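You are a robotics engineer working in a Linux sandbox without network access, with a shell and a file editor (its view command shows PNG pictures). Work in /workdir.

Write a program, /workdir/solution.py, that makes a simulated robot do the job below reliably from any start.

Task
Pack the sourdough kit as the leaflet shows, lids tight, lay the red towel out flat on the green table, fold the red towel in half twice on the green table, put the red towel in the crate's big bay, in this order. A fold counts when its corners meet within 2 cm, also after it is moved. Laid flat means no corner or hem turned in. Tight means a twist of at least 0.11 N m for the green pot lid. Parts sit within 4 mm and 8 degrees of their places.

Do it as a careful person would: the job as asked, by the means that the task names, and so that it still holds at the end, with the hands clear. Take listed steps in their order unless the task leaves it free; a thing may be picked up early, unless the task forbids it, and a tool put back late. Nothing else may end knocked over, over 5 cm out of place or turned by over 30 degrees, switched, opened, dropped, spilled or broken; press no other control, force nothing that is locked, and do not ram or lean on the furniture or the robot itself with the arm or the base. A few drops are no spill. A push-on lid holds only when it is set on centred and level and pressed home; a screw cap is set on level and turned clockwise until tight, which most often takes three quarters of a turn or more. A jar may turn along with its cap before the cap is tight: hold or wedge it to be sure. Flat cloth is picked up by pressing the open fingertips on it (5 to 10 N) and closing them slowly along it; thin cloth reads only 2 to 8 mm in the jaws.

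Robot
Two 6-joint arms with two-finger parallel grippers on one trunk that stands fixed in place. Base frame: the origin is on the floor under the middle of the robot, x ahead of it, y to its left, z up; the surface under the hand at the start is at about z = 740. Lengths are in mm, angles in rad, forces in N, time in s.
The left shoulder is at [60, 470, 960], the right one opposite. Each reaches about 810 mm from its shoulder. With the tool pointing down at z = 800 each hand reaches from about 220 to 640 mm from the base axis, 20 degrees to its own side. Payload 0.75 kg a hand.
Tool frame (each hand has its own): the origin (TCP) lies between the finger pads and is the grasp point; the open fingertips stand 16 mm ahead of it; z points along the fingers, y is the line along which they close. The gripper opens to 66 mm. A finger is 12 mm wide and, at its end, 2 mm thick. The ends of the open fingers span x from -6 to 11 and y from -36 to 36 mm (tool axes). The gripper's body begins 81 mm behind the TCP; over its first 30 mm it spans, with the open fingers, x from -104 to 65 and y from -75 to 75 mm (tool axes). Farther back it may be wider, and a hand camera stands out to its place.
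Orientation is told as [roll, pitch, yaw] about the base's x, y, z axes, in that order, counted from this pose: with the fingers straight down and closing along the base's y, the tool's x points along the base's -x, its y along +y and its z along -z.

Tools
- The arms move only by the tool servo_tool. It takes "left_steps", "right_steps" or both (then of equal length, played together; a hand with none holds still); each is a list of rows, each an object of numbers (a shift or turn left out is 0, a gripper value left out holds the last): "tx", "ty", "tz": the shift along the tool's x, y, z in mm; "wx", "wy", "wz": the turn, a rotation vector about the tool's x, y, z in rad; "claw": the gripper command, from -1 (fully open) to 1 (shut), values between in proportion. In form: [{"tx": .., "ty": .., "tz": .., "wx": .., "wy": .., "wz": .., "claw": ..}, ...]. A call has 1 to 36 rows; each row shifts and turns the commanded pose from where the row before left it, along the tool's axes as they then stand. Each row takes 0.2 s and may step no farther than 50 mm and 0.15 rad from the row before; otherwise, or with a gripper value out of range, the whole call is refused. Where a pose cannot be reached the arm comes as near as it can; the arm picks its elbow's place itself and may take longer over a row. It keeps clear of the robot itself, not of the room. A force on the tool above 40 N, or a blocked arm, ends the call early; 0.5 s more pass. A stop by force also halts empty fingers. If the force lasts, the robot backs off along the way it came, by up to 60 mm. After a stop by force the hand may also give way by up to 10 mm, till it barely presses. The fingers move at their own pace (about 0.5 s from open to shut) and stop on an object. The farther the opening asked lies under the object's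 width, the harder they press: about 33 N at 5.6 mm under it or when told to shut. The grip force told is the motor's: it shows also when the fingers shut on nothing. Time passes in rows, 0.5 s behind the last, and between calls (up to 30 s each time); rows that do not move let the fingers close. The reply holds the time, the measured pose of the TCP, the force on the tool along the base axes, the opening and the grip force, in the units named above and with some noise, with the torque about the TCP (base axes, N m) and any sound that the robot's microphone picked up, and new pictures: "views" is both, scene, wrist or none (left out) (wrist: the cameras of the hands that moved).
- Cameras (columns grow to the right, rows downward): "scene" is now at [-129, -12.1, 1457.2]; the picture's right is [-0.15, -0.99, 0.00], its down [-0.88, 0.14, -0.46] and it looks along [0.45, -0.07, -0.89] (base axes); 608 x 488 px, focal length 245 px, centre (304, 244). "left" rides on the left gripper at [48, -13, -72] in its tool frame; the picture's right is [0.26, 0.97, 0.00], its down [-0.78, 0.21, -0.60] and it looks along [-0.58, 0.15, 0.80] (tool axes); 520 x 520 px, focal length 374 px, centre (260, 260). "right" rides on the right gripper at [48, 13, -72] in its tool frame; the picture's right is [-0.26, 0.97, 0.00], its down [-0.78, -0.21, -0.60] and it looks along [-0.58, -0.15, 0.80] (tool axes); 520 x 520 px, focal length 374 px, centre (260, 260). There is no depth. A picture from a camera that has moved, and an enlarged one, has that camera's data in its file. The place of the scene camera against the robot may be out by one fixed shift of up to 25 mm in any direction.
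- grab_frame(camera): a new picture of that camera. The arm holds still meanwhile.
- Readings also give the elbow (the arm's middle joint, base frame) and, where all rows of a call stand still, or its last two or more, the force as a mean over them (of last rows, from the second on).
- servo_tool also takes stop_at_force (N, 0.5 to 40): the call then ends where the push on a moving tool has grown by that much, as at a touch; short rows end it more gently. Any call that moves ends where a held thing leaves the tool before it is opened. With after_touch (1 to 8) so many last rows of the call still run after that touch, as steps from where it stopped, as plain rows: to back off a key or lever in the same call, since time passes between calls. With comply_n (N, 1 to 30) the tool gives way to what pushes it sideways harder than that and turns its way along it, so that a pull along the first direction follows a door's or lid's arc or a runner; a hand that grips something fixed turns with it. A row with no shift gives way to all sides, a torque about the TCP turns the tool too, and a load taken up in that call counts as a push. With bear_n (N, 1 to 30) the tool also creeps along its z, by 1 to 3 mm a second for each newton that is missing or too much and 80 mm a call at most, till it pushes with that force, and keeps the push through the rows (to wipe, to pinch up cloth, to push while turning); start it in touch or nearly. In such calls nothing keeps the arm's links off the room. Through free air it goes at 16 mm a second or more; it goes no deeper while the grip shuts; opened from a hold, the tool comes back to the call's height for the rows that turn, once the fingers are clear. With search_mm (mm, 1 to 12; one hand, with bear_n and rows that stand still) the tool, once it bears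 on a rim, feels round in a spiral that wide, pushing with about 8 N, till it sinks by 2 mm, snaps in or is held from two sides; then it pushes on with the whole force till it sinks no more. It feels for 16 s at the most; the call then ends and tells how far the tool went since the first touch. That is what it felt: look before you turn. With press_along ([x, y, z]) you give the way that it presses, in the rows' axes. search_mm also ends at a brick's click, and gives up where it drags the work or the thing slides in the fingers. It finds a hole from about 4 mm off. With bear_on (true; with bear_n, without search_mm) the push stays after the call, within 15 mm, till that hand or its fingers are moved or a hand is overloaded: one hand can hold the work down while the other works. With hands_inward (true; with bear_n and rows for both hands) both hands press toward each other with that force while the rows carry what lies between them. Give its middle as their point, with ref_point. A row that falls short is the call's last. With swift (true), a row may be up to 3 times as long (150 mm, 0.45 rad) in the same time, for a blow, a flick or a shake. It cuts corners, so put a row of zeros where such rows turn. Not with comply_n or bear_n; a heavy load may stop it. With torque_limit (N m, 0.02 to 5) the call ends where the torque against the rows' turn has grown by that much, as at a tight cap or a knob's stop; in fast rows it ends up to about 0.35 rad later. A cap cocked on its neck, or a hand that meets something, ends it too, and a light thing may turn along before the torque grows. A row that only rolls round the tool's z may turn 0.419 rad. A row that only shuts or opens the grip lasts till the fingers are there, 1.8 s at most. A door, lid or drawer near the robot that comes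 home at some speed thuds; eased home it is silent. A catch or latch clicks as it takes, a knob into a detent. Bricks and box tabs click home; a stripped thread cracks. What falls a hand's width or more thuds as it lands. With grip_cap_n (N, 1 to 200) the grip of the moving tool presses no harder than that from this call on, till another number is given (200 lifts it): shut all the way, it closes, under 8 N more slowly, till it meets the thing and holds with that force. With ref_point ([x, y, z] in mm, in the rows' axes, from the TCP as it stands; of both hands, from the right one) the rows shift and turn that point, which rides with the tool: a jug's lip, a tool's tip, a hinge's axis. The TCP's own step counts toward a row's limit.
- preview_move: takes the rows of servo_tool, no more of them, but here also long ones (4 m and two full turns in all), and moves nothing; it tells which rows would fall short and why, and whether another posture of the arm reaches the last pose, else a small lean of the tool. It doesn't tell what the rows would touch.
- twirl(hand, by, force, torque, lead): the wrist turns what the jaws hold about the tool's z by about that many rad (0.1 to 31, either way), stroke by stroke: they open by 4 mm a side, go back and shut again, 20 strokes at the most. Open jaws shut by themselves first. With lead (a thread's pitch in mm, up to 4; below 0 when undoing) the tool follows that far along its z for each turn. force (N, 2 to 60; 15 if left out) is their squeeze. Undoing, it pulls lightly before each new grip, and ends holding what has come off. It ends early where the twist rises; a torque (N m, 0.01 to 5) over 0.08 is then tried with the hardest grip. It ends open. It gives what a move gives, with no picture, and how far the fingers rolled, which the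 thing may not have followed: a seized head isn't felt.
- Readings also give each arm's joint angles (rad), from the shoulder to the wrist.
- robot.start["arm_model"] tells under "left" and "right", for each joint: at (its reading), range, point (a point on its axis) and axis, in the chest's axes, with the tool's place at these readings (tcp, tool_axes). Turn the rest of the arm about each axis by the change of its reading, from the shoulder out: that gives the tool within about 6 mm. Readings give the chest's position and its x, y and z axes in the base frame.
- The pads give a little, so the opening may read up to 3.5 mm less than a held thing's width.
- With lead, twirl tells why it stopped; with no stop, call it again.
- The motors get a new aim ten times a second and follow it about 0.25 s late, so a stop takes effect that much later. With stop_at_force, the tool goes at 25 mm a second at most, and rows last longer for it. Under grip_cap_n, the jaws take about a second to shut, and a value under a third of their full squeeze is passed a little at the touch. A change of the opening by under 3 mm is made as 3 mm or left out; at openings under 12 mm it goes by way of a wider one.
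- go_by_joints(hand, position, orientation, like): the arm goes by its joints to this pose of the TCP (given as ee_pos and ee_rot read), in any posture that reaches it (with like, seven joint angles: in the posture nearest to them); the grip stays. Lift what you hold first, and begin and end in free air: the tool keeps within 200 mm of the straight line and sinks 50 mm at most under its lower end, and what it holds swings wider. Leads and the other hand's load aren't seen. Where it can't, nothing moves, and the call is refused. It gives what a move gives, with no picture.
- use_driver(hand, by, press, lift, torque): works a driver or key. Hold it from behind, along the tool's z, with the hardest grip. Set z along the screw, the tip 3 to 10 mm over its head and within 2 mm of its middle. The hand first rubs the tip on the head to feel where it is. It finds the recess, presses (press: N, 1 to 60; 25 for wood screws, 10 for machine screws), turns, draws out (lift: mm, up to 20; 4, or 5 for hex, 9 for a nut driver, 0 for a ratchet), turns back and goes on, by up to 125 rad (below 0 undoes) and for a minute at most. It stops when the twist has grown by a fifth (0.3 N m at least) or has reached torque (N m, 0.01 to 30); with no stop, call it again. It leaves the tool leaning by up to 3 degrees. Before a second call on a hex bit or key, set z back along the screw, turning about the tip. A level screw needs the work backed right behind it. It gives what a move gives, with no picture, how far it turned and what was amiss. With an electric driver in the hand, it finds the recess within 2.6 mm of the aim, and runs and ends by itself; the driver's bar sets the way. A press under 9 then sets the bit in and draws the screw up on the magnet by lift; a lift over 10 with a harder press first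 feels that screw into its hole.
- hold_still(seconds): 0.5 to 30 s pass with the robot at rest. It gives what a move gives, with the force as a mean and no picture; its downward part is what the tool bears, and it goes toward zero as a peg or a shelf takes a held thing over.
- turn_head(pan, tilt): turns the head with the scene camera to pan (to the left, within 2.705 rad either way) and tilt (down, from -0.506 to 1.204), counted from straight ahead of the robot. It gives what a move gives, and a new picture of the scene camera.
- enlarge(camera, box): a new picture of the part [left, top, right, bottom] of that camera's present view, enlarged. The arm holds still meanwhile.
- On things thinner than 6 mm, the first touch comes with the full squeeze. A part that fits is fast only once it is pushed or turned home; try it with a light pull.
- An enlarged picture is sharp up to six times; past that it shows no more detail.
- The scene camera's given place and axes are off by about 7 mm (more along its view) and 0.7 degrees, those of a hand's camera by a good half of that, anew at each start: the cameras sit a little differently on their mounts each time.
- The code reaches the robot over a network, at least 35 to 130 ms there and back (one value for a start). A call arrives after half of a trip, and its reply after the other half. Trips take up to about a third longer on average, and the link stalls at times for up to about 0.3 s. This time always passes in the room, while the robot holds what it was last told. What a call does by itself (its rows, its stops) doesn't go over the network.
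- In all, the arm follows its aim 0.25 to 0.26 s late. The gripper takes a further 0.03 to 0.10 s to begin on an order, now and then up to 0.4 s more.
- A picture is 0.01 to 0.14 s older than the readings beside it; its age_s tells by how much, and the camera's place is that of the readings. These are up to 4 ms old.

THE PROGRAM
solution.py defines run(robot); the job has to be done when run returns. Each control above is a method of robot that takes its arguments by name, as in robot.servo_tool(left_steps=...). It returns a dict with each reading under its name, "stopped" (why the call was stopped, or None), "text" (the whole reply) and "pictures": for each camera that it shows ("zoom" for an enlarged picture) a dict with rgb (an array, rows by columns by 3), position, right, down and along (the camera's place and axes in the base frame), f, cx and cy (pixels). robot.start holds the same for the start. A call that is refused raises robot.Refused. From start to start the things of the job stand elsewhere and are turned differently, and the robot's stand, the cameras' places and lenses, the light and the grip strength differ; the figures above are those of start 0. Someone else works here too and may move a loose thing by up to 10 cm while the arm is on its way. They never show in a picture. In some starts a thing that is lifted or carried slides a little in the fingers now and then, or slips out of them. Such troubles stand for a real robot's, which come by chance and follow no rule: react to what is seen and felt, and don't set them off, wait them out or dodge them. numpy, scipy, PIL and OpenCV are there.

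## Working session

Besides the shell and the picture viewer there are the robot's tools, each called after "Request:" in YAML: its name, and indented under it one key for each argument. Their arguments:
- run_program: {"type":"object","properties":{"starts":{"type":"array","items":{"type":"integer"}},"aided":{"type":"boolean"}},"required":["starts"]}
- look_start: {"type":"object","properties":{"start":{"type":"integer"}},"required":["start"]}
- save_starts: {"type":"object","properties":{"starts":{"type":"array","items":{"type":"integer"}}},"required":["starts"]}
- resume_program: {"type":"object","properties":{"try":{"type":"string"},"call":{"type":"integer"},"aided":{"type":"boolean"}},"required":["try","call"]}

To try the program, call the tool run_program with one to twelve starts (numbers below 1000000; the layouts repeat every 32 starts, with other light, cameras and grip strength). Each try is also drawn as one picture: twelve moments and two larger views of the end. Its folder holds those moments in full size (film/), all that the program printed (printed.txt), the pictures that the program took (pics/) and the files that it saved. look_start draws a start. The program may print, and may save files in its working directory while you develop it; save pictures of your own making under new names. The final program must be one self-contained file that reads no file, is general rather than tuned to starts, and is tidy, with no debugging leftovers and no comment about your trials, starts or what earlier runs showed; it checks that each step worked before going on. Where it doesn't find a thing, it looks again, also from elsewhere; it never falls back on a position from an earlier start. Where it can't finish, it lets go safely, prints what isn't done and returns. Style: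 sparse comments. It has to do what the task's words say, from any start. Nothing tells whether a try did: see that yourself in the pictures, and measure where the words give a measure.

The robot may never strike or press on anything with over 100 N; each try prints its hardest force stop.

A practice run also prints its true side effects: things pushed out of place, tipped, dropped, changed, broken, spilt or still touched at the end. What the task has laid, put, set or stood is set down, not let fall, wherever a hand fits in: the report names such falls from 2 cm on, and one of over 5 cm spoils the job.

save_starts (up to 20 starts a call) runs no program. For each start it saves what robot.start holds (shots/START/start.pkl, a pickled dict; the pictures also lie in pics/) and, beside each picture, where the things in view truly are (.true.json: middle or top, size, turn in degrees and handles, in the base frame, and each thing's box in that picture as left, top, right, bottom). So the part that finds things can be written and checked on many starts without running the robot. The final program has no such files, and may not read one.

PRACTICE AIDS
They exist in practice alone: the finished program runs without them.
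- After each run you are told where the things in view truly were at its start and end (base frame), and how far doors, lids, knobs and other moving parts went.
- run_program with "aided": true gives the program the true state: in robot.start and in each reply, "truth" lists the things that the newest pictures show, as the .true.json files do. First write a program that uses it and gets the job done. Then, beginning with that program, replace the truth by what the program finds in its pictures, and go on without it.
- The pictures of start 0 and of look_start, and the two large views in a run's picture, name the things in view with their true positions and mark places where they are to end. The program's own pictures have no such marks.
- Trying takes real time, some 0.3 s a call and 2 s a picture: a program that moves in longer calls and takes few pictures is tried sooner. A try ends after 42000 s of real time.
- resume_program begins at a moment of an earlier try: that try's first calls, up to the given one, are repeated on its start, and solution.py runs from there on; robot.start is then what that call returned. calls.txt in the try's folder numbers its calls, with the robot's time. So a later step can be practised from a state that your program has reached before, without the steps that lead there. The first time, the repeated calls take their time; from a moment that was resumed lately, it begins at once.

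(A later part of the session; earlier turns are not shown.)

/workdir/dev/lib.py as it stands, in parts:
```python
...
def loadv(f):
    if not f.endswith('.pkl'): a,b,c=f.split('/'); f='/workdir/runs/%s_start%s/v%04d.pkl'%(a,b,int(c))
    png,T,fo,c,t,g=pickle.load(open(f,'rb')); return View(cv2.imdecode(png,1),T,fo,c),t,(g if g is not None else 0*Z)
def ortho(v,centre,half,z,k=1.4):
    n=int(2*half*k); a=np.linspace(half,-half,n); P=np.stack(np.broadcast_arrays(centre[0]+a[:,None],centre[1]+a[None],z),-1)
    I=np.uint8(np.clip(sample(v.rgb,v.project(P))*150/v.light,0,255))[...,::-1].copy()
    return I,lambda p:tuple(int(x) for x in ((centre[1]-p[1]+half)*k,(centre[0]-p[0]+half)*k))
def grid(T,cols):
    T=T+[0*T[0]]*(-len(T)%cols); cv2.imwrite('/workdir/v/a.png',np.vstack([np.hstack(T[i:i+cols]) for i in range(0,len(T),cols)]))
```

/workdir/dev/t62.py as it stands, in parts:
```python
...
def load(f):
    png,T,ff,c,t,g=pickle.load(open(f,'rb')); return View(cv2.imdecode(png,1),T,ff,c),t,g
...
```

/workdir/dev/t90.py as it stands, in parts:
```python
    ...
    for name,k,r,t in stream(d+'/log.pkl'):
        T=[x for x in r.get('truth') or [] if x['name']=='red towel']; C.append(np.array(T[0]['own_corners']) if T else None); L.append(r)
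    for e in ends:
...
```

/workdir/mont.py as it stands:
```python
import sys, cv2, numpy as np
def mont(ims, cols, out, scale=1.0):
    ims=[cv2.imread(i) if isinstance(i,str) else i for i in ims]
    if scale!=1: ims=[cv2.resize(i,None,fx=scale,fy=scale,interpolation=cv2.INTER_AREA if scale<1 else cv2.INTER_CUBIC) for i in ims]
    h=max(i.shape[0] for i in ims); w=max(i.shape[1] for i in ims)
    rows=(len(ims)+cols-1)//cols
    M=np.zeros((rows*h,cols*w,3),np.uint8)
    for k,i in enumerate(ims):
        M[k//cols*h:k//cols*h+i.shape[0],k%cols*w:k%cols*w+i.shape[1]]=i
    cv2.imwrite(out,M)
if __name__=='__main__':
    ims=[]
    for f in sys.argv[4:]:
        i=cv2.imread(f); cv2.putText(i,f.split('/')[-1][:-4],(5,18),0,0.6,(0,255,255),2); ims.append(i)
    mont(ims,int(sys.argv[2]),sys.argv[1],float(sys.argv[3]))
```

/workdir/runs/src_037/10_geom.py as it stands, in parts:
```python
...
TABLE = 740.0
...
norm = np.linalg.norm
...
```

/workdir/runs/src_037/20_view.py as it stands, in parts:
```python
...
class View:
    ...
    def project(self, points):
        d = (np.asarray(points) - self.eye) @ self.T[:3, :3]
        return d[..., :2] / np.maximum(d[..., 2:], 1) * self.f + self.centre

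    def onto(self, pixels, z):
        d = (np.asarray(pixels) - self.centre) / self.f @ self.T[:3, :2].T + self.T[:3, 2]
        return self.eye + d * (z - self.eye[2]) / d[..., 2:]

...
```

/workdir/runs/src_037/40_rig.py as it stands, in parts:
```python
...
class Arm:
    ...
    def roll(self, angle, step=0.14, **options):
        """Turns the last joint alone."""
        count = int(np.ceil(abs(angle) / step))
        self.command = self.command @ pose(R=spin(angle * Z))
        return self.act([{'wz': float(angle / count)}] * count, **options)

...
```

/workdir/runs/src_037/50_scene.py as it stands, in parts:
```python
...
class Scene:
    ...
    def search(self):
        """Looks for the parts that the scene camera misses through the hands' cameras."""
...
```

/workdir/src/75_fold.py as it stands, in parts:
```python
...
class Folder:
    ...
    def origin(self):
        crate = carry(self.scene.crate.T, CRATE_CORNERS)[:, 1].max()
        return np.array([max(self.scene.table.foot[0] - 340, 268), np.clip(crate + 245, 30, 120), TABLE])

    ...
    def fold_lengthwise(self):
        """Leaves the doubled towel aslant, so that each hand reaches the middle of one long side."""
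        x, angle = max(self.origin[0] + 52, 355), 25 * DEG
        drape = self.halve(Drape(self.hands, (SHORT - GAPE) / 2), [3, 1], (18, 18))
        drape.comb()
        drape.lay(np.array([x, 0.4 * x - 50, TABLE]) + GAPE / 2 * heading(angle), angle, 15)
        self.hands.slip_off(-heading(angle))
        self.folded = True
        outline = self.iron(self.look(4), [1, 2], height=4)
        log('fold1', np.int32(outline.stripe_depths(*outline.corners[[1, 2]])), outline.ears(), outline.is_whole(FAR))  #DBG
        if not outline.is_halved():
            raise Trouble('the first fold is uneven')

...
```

View /workdir/v/a.png

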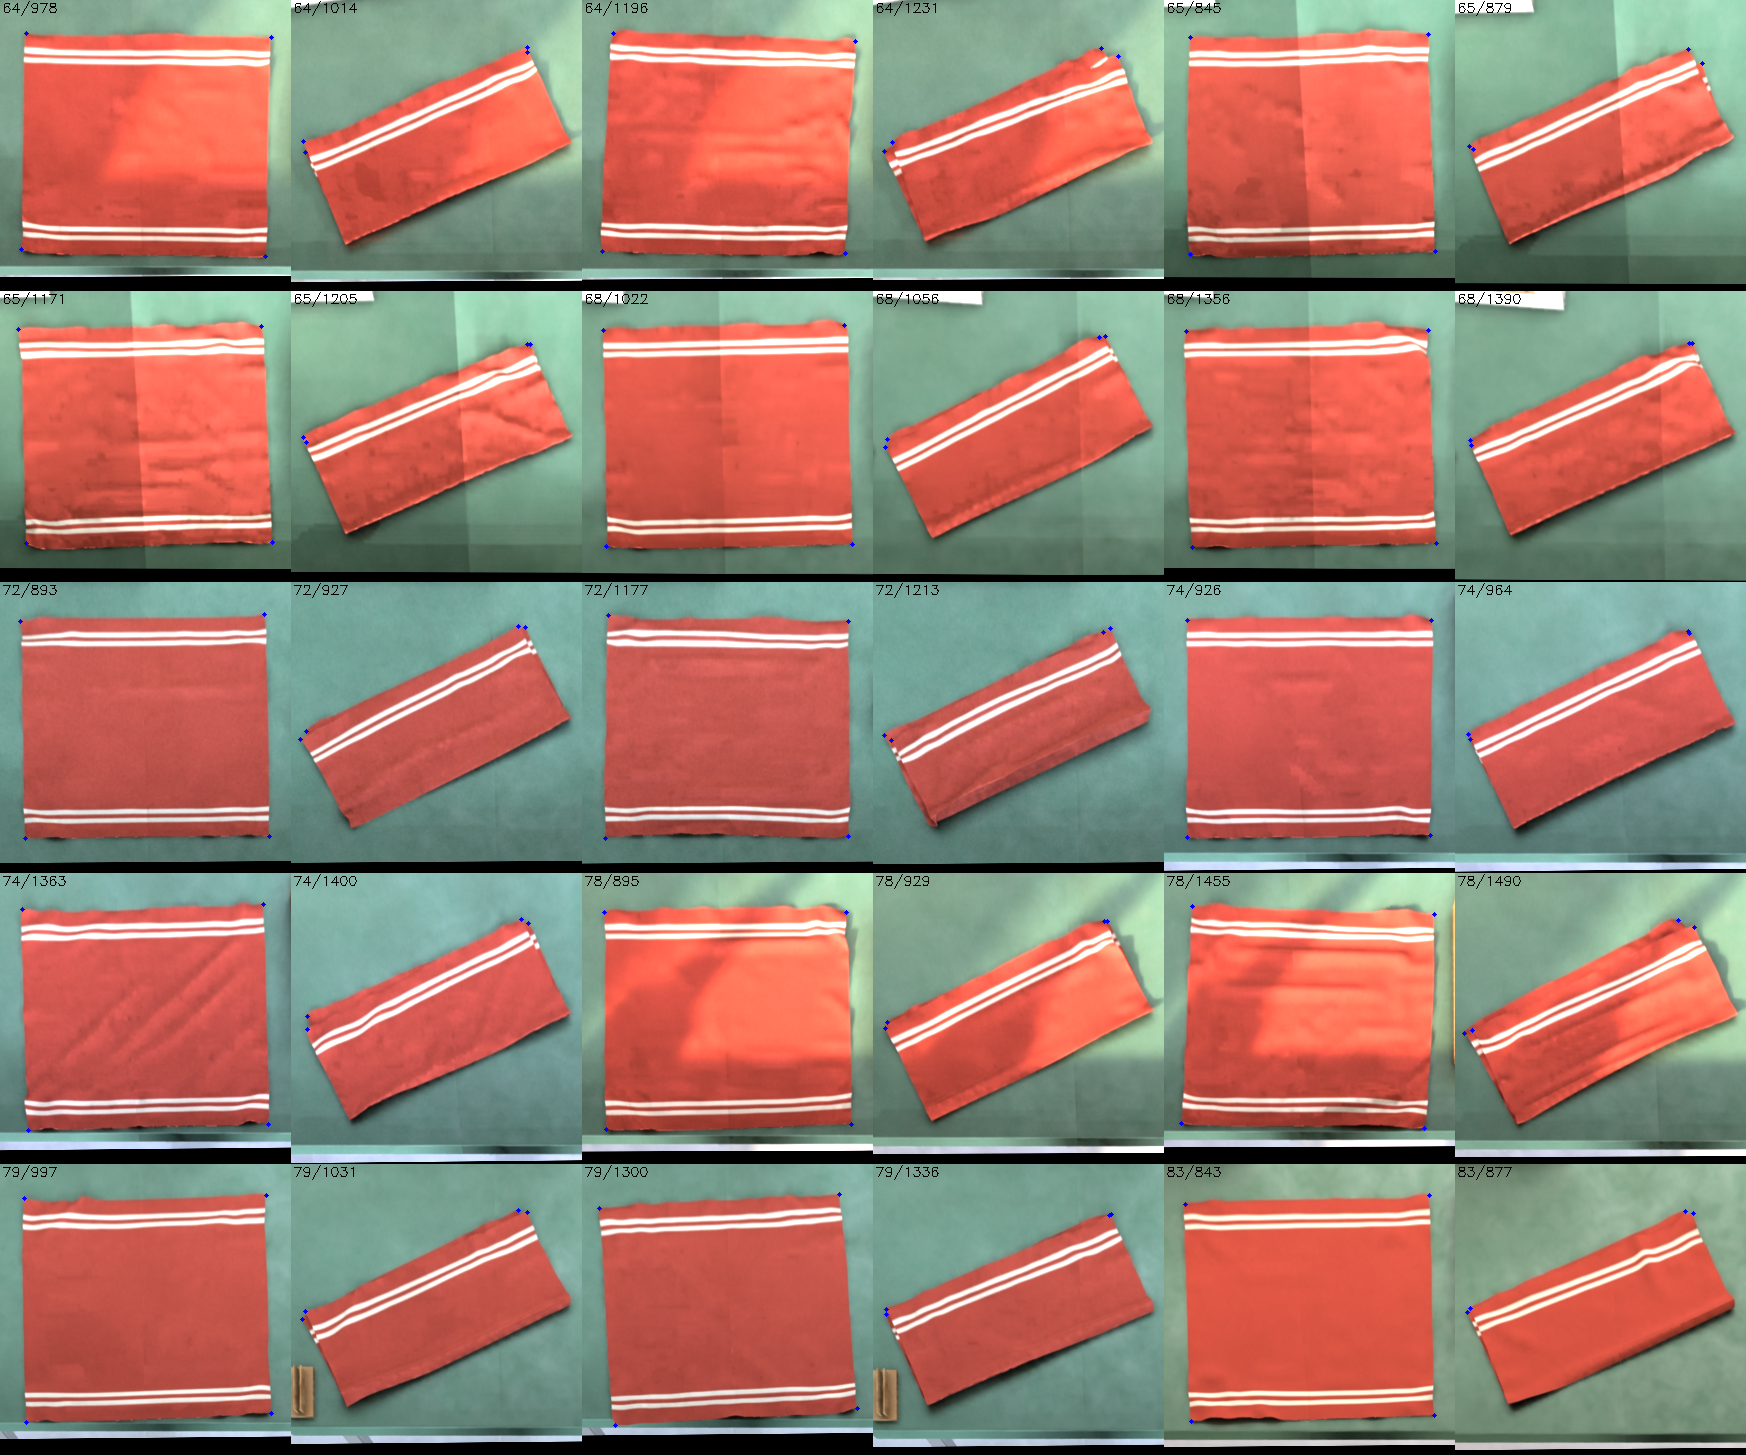

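```bash
cd /workdir; for r in 021 027 028 030 031 032 035; do echo -n "$r: "; grep -hE "np.cross\(along, Z\)|self.halve\(" runs/$r.py | grep -v "held \*" | sed -E 's/^ +//; s/return np.array//; s/drape = self.halve//' | cut -c1-150 | tr '\n' ';'; echo; done; cd dev; OMP_NUM_THREADS=1 python3 t90.py 027 028 030 031 032; python3 - <<'E'
import pickle,numpy as np
idx=pickle.load(open('idx.pkl','rb')); S=np.array([np.linalg.norm(C-np.roll(C,1,0),axis=1) for f,C,op,top in idx if op>.97]); print(np.percentile(S,(50,90,99),axis=0))
E
```

```text
021: 
027: 
028: return left + np.cross(along, Z) - along, right + np.cross(along, Z) + along;([left - (margins[0] + deeper) * along, right + margins[1] * along]) + 2.5 * np.cross(along, Z);outline = self.halve(SHORT, [3, 1], (18, 18), np.array([x, 1.3 * x - 376, TABLE]), 25 * DEG, 20, 2);if not self.halve(LONG, [2, 0], (20, 12), spine, -15 * DEG, 48, 5).measures(SHORT / 2, LONG / 2, 22):;([left - 22 * along, right + 16 * along]) + (gape / 2 - 10 + deeper) * np.cross(along, Z);
030: ([left - (margins[0] + deeper) * along, right + margins[1] * along]) + 2.5 * np.cross(along, Z);outline = self.halve(Drape(self.hands, (SHORT - GAPE) / 2), [3, 1], (18, 18), np.array([x, 1.3 * x - 376, TABLE]), 25 * DEG);outline = self.halve(drape, [2, 0], (26, 12), np.array([max(self.origin[0] + 15, 310), 145, TABLE]), -15 * DEG);([left - 26 * along, right + 16 * along]) + deeper * np.cross(along, Z);
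031: ([left - (margins[0] + deeper) * along, right + margins[1] * along]) + 2.5 * np.cross(along, Z);outline = self.halve(drape, [3, 1], (18, 18), np.array([x, 1.3 * x - 376, TABLE]), 25 * DEG, 15);outline = self.halve(drape, [2, 0], (24, 12), np.array([max(self.origin[0] + 15, 310), 145, TABLE]), angle, 40);([left - 26 * along, right + 16 * along]) + deeper * np.cross(along, Z);
032: ([left - (margins[0] + deeper) * along, right + margins[1] * along]) + offset * np.cross(along, Z);(Drape(self.hands, (SHORT - GAPE) / 2), [3, 1], (18, 18), 6);(Drape(self.hands, (LONG - GAPE) / 2, doubled=True), [2, 0], (24, 12), 4);([left - 26 * along, right + 16 * along]) + (7 + deeper) * np.cross(along, Z);
035: ([left - (margins[0] + deeper) * along, right + margins[1] * along]) + offset * np.cross(along, Z);(Drape(self.hands, (SHORT - GAPE) / 2), [3, 1], (18, 18), 6);(Drape(self.hands, (LONG - GAPE) / 2, doubled=True), [2, 0], (24, 12), 4 * edge);
27/10   20 pre -12,  8 mv  16,-16 hung -14, -6 laid   4,  4 end   3,  5 | pre -10, -9 mv  16,-13 hung  -3, -4 laid   5, -3 end   4, -4 z -0.7 -1.1
28/10  521 pre -22, 24 mv  19,-18 hung -22, 26 laid  -5, 20 end  -5, 20 | pre -10, 12 mv  11,-14 hung  -9, 25 laid -22, 18 end -23, 17 z -0.7 -1.0
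28/11 1347 pre  24, 20 mv  16,-16 hung -10, 15 laid   2, 15 end   3, 16 | pre  30,  6 mv  15,-17 hung  -8, 10 laid  -3, 10 end  -3, 10 z -1.1 -0.4
28/19  331 pre  25,  1 mv  24,-13 hung -12, -7 laid   7, -4 end   7, -5 | pre  26, -7 mv  25,-33 hung  -9,-17 laid   7, -2 end   7, -2 z 0.1 -0.2
28/19  511 pre  27,  2 mv  21, -8 hung   2,  1 laid  28, -9 end  28, -9 | pre  13,  0 mv  22,-27 hung -27, -4 laid  -4,  0 end  -4,  0 z 0.4 -0.0
28/5  961 pre  19,  5 mv  -1,  0 hung -12, -3 laid   2,  0 end   3,  1 | pre  18,  2 mv   0,  0 hung  -3, -1 laid   5, -1 end   5, -1 z 0.0 0.0
30/10   34 pre -10,  9 mv  15,-16 hung -14,  2 laid  -1,  7 end   0,  5 | pre  -8, -8 mv  18,-15 hung  -4, -3 laid   3, -4 end   2, -5 z -1.0 -1.0
31/34 1058 pre -11,  0 mv  17,-14 hung  -6, -4 laid  12,  0 end  12,  0 | pre  -5, -5 mv  15,-16 hung   2, -1 laid  10,  0 end  10,  1 z -1.0 -0.5
31/44  791 pre  13,  4 mv  16,-17 hung  -5, -3 laid   4,  0 end   4,  0 | pre  12, -1 mv  15,-13 hung  -4, -3 laid  14, -1 end  16,  0 z -0.7 -0.4
31/48 1023 pre -11,  9 mv  19,-11 hung -10,  0 laid   0, -1 end   0,  0 | pre -16,  5 mv  16,-16 hung  -1,  0 laid   7,  0 end   6,  0 z -0.9 -1.0
31/48 1524 pre -11,  4 mv  21,-16 hung  -6,-13 laid  19,-11 end  19,-11 | pre -14,-12 mv  21, -8 hung  24,-18 laid  49,-17 end  48,-16 z -1.3 -1.0
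31/50  975 pre  15,  2 mv  19,-14 hung  -5, -2 laid   4,  2 end   3,  1 | pre  12, -3 mv  17,-16 hung  -3, -4 laid   4,  0 end   4, -2 z -0.6 -0.3
31/53  867 pre  38,  9 mv  11,-11 hung  -9,  1 laid   7,  6 end   4,  5 | pre  34,  1 mv  18,-19 hung  -4,  5 laid  -1,  4 end   0,  4 z -1.3 -0.6
31/55  888 pre  18,  3 mv  15,-15 hung -11,  1 laid   2,  2 end   1,  1 | pre  16,  0 mv  19,-15 hung   3,  0 laid   3, -1 end   4,  0 z -0.8 0.1
31/61 1536 pre  32,  9 mv  31,-13 hung  -2, 19 laid  11, 20 end  11, 19 | pre  31,  3 mv  20,-23 hung -13, 15 laid  -8, 17 end  -9, 17 z -1.2 -0.8
32/10  205 pre  -5,  5 mv  19,-13 hung -14,  1 laid   0,  5 end   0,  5 | pre -13,  6 mv  19,-19 hung -13, 12 laid  -7, 10 end  -8, 11 z -0.6 -1.6
32/19  368 pre  -1, -6 mv  22,-39 hung -24, -8 laid -29,-13 end -27,-12 | pre -11,-17 mv  25,-20 hung -37,-20 laid -32,-21 end -33,-18 z 0.1 -0.3
32/25  353 pre  -4, 11 mv  22,-18 hung -12,  6 laid  14,  8 end  14,  8 | pre  -2,  0 mv  19,-14 hung   3,  3 laid   4,  2 end   9, 13 z -1.9 -0.1
32/42  313 pre  -5, -1 mv  20,-15 hung  -7, -2 laid   7, -1 end   8,  0 | pre  -5,-11 mv  18,-18 hung  -1, -7 laid   2, -5 end   2, -4 z -0.8 -0.9
32/57  255 pre  -4, 11 mv  21,-13 hung  -8, 10 laid   8,  6 end   8,  4 | pre  -8,  0 mv  21,-17 hung   0, 22 laid  16,-13 end  19, -9 z -1.4 0.3
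[[391.3272288  347.29526343 387.03229839 349.96714131]
 [397.03652225 353.22229217 393.25003643 353.08610691]
 [397.03984665 354.47006555 396.00252524 355.08598918]]grep: runs/027.py: No such file or directory
```

```bash
cd /workdir/dev; cat > t92.py <<'E'
# looks at REGRIP decisions, with the pinch that followed
from lib import *
import re
T=[]
for spec in sys.argv[2:]:
    a,b,n0,n1=spec.split('/'); L=open('../runs/%s_start%s/out.txt'%(a,b)).read().splitlines()
    for i,l in enumerate(L):
        if 'REGRIP' in l and int(n0)<=int(l.split()[0])<=int(n1):
            n=int(l.split()[0]); v,t,g=loadv('%s/%s/%d'%(a,b,n)); I,px=ortho(v,(470,30),250,TABLE+2,.46); I=I[10:-20]; q=lambda p:(px(p)[0],px(p)[1]-10)
            I=I.copy(); cv2.putText(I,'%s/%d %s%s'%(b,n,l.split()[3][0],l.split()[4][0]),(2,195),0,.42,(255,255,255),1); T.append(I)
            if t:
                for k,c in enumerate(np.array(t['own_corners'])+g): cv2.putText(I,str(k),np.add(q(v.onto(v.project(c),TABLE+2)),(-4,4)),0,.42,(255,255,0),1)
            m=next((re.search(r'pinch \w+ \[(.*?)\]',x) for x in L[i:i+25] if ' pinch ' in x),None)
            if m: cv2.circle(I,q(np.array(m[1].split(),float)),4,(0,255,255),1)
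grid(T,int(sys.argv[1]))
E
OMP_NUM_THREADS=1 python3 t92.py 8 037/65/888/1130 037/68/1065/1260 037/69/687/1120
```

```text
(no output)
```

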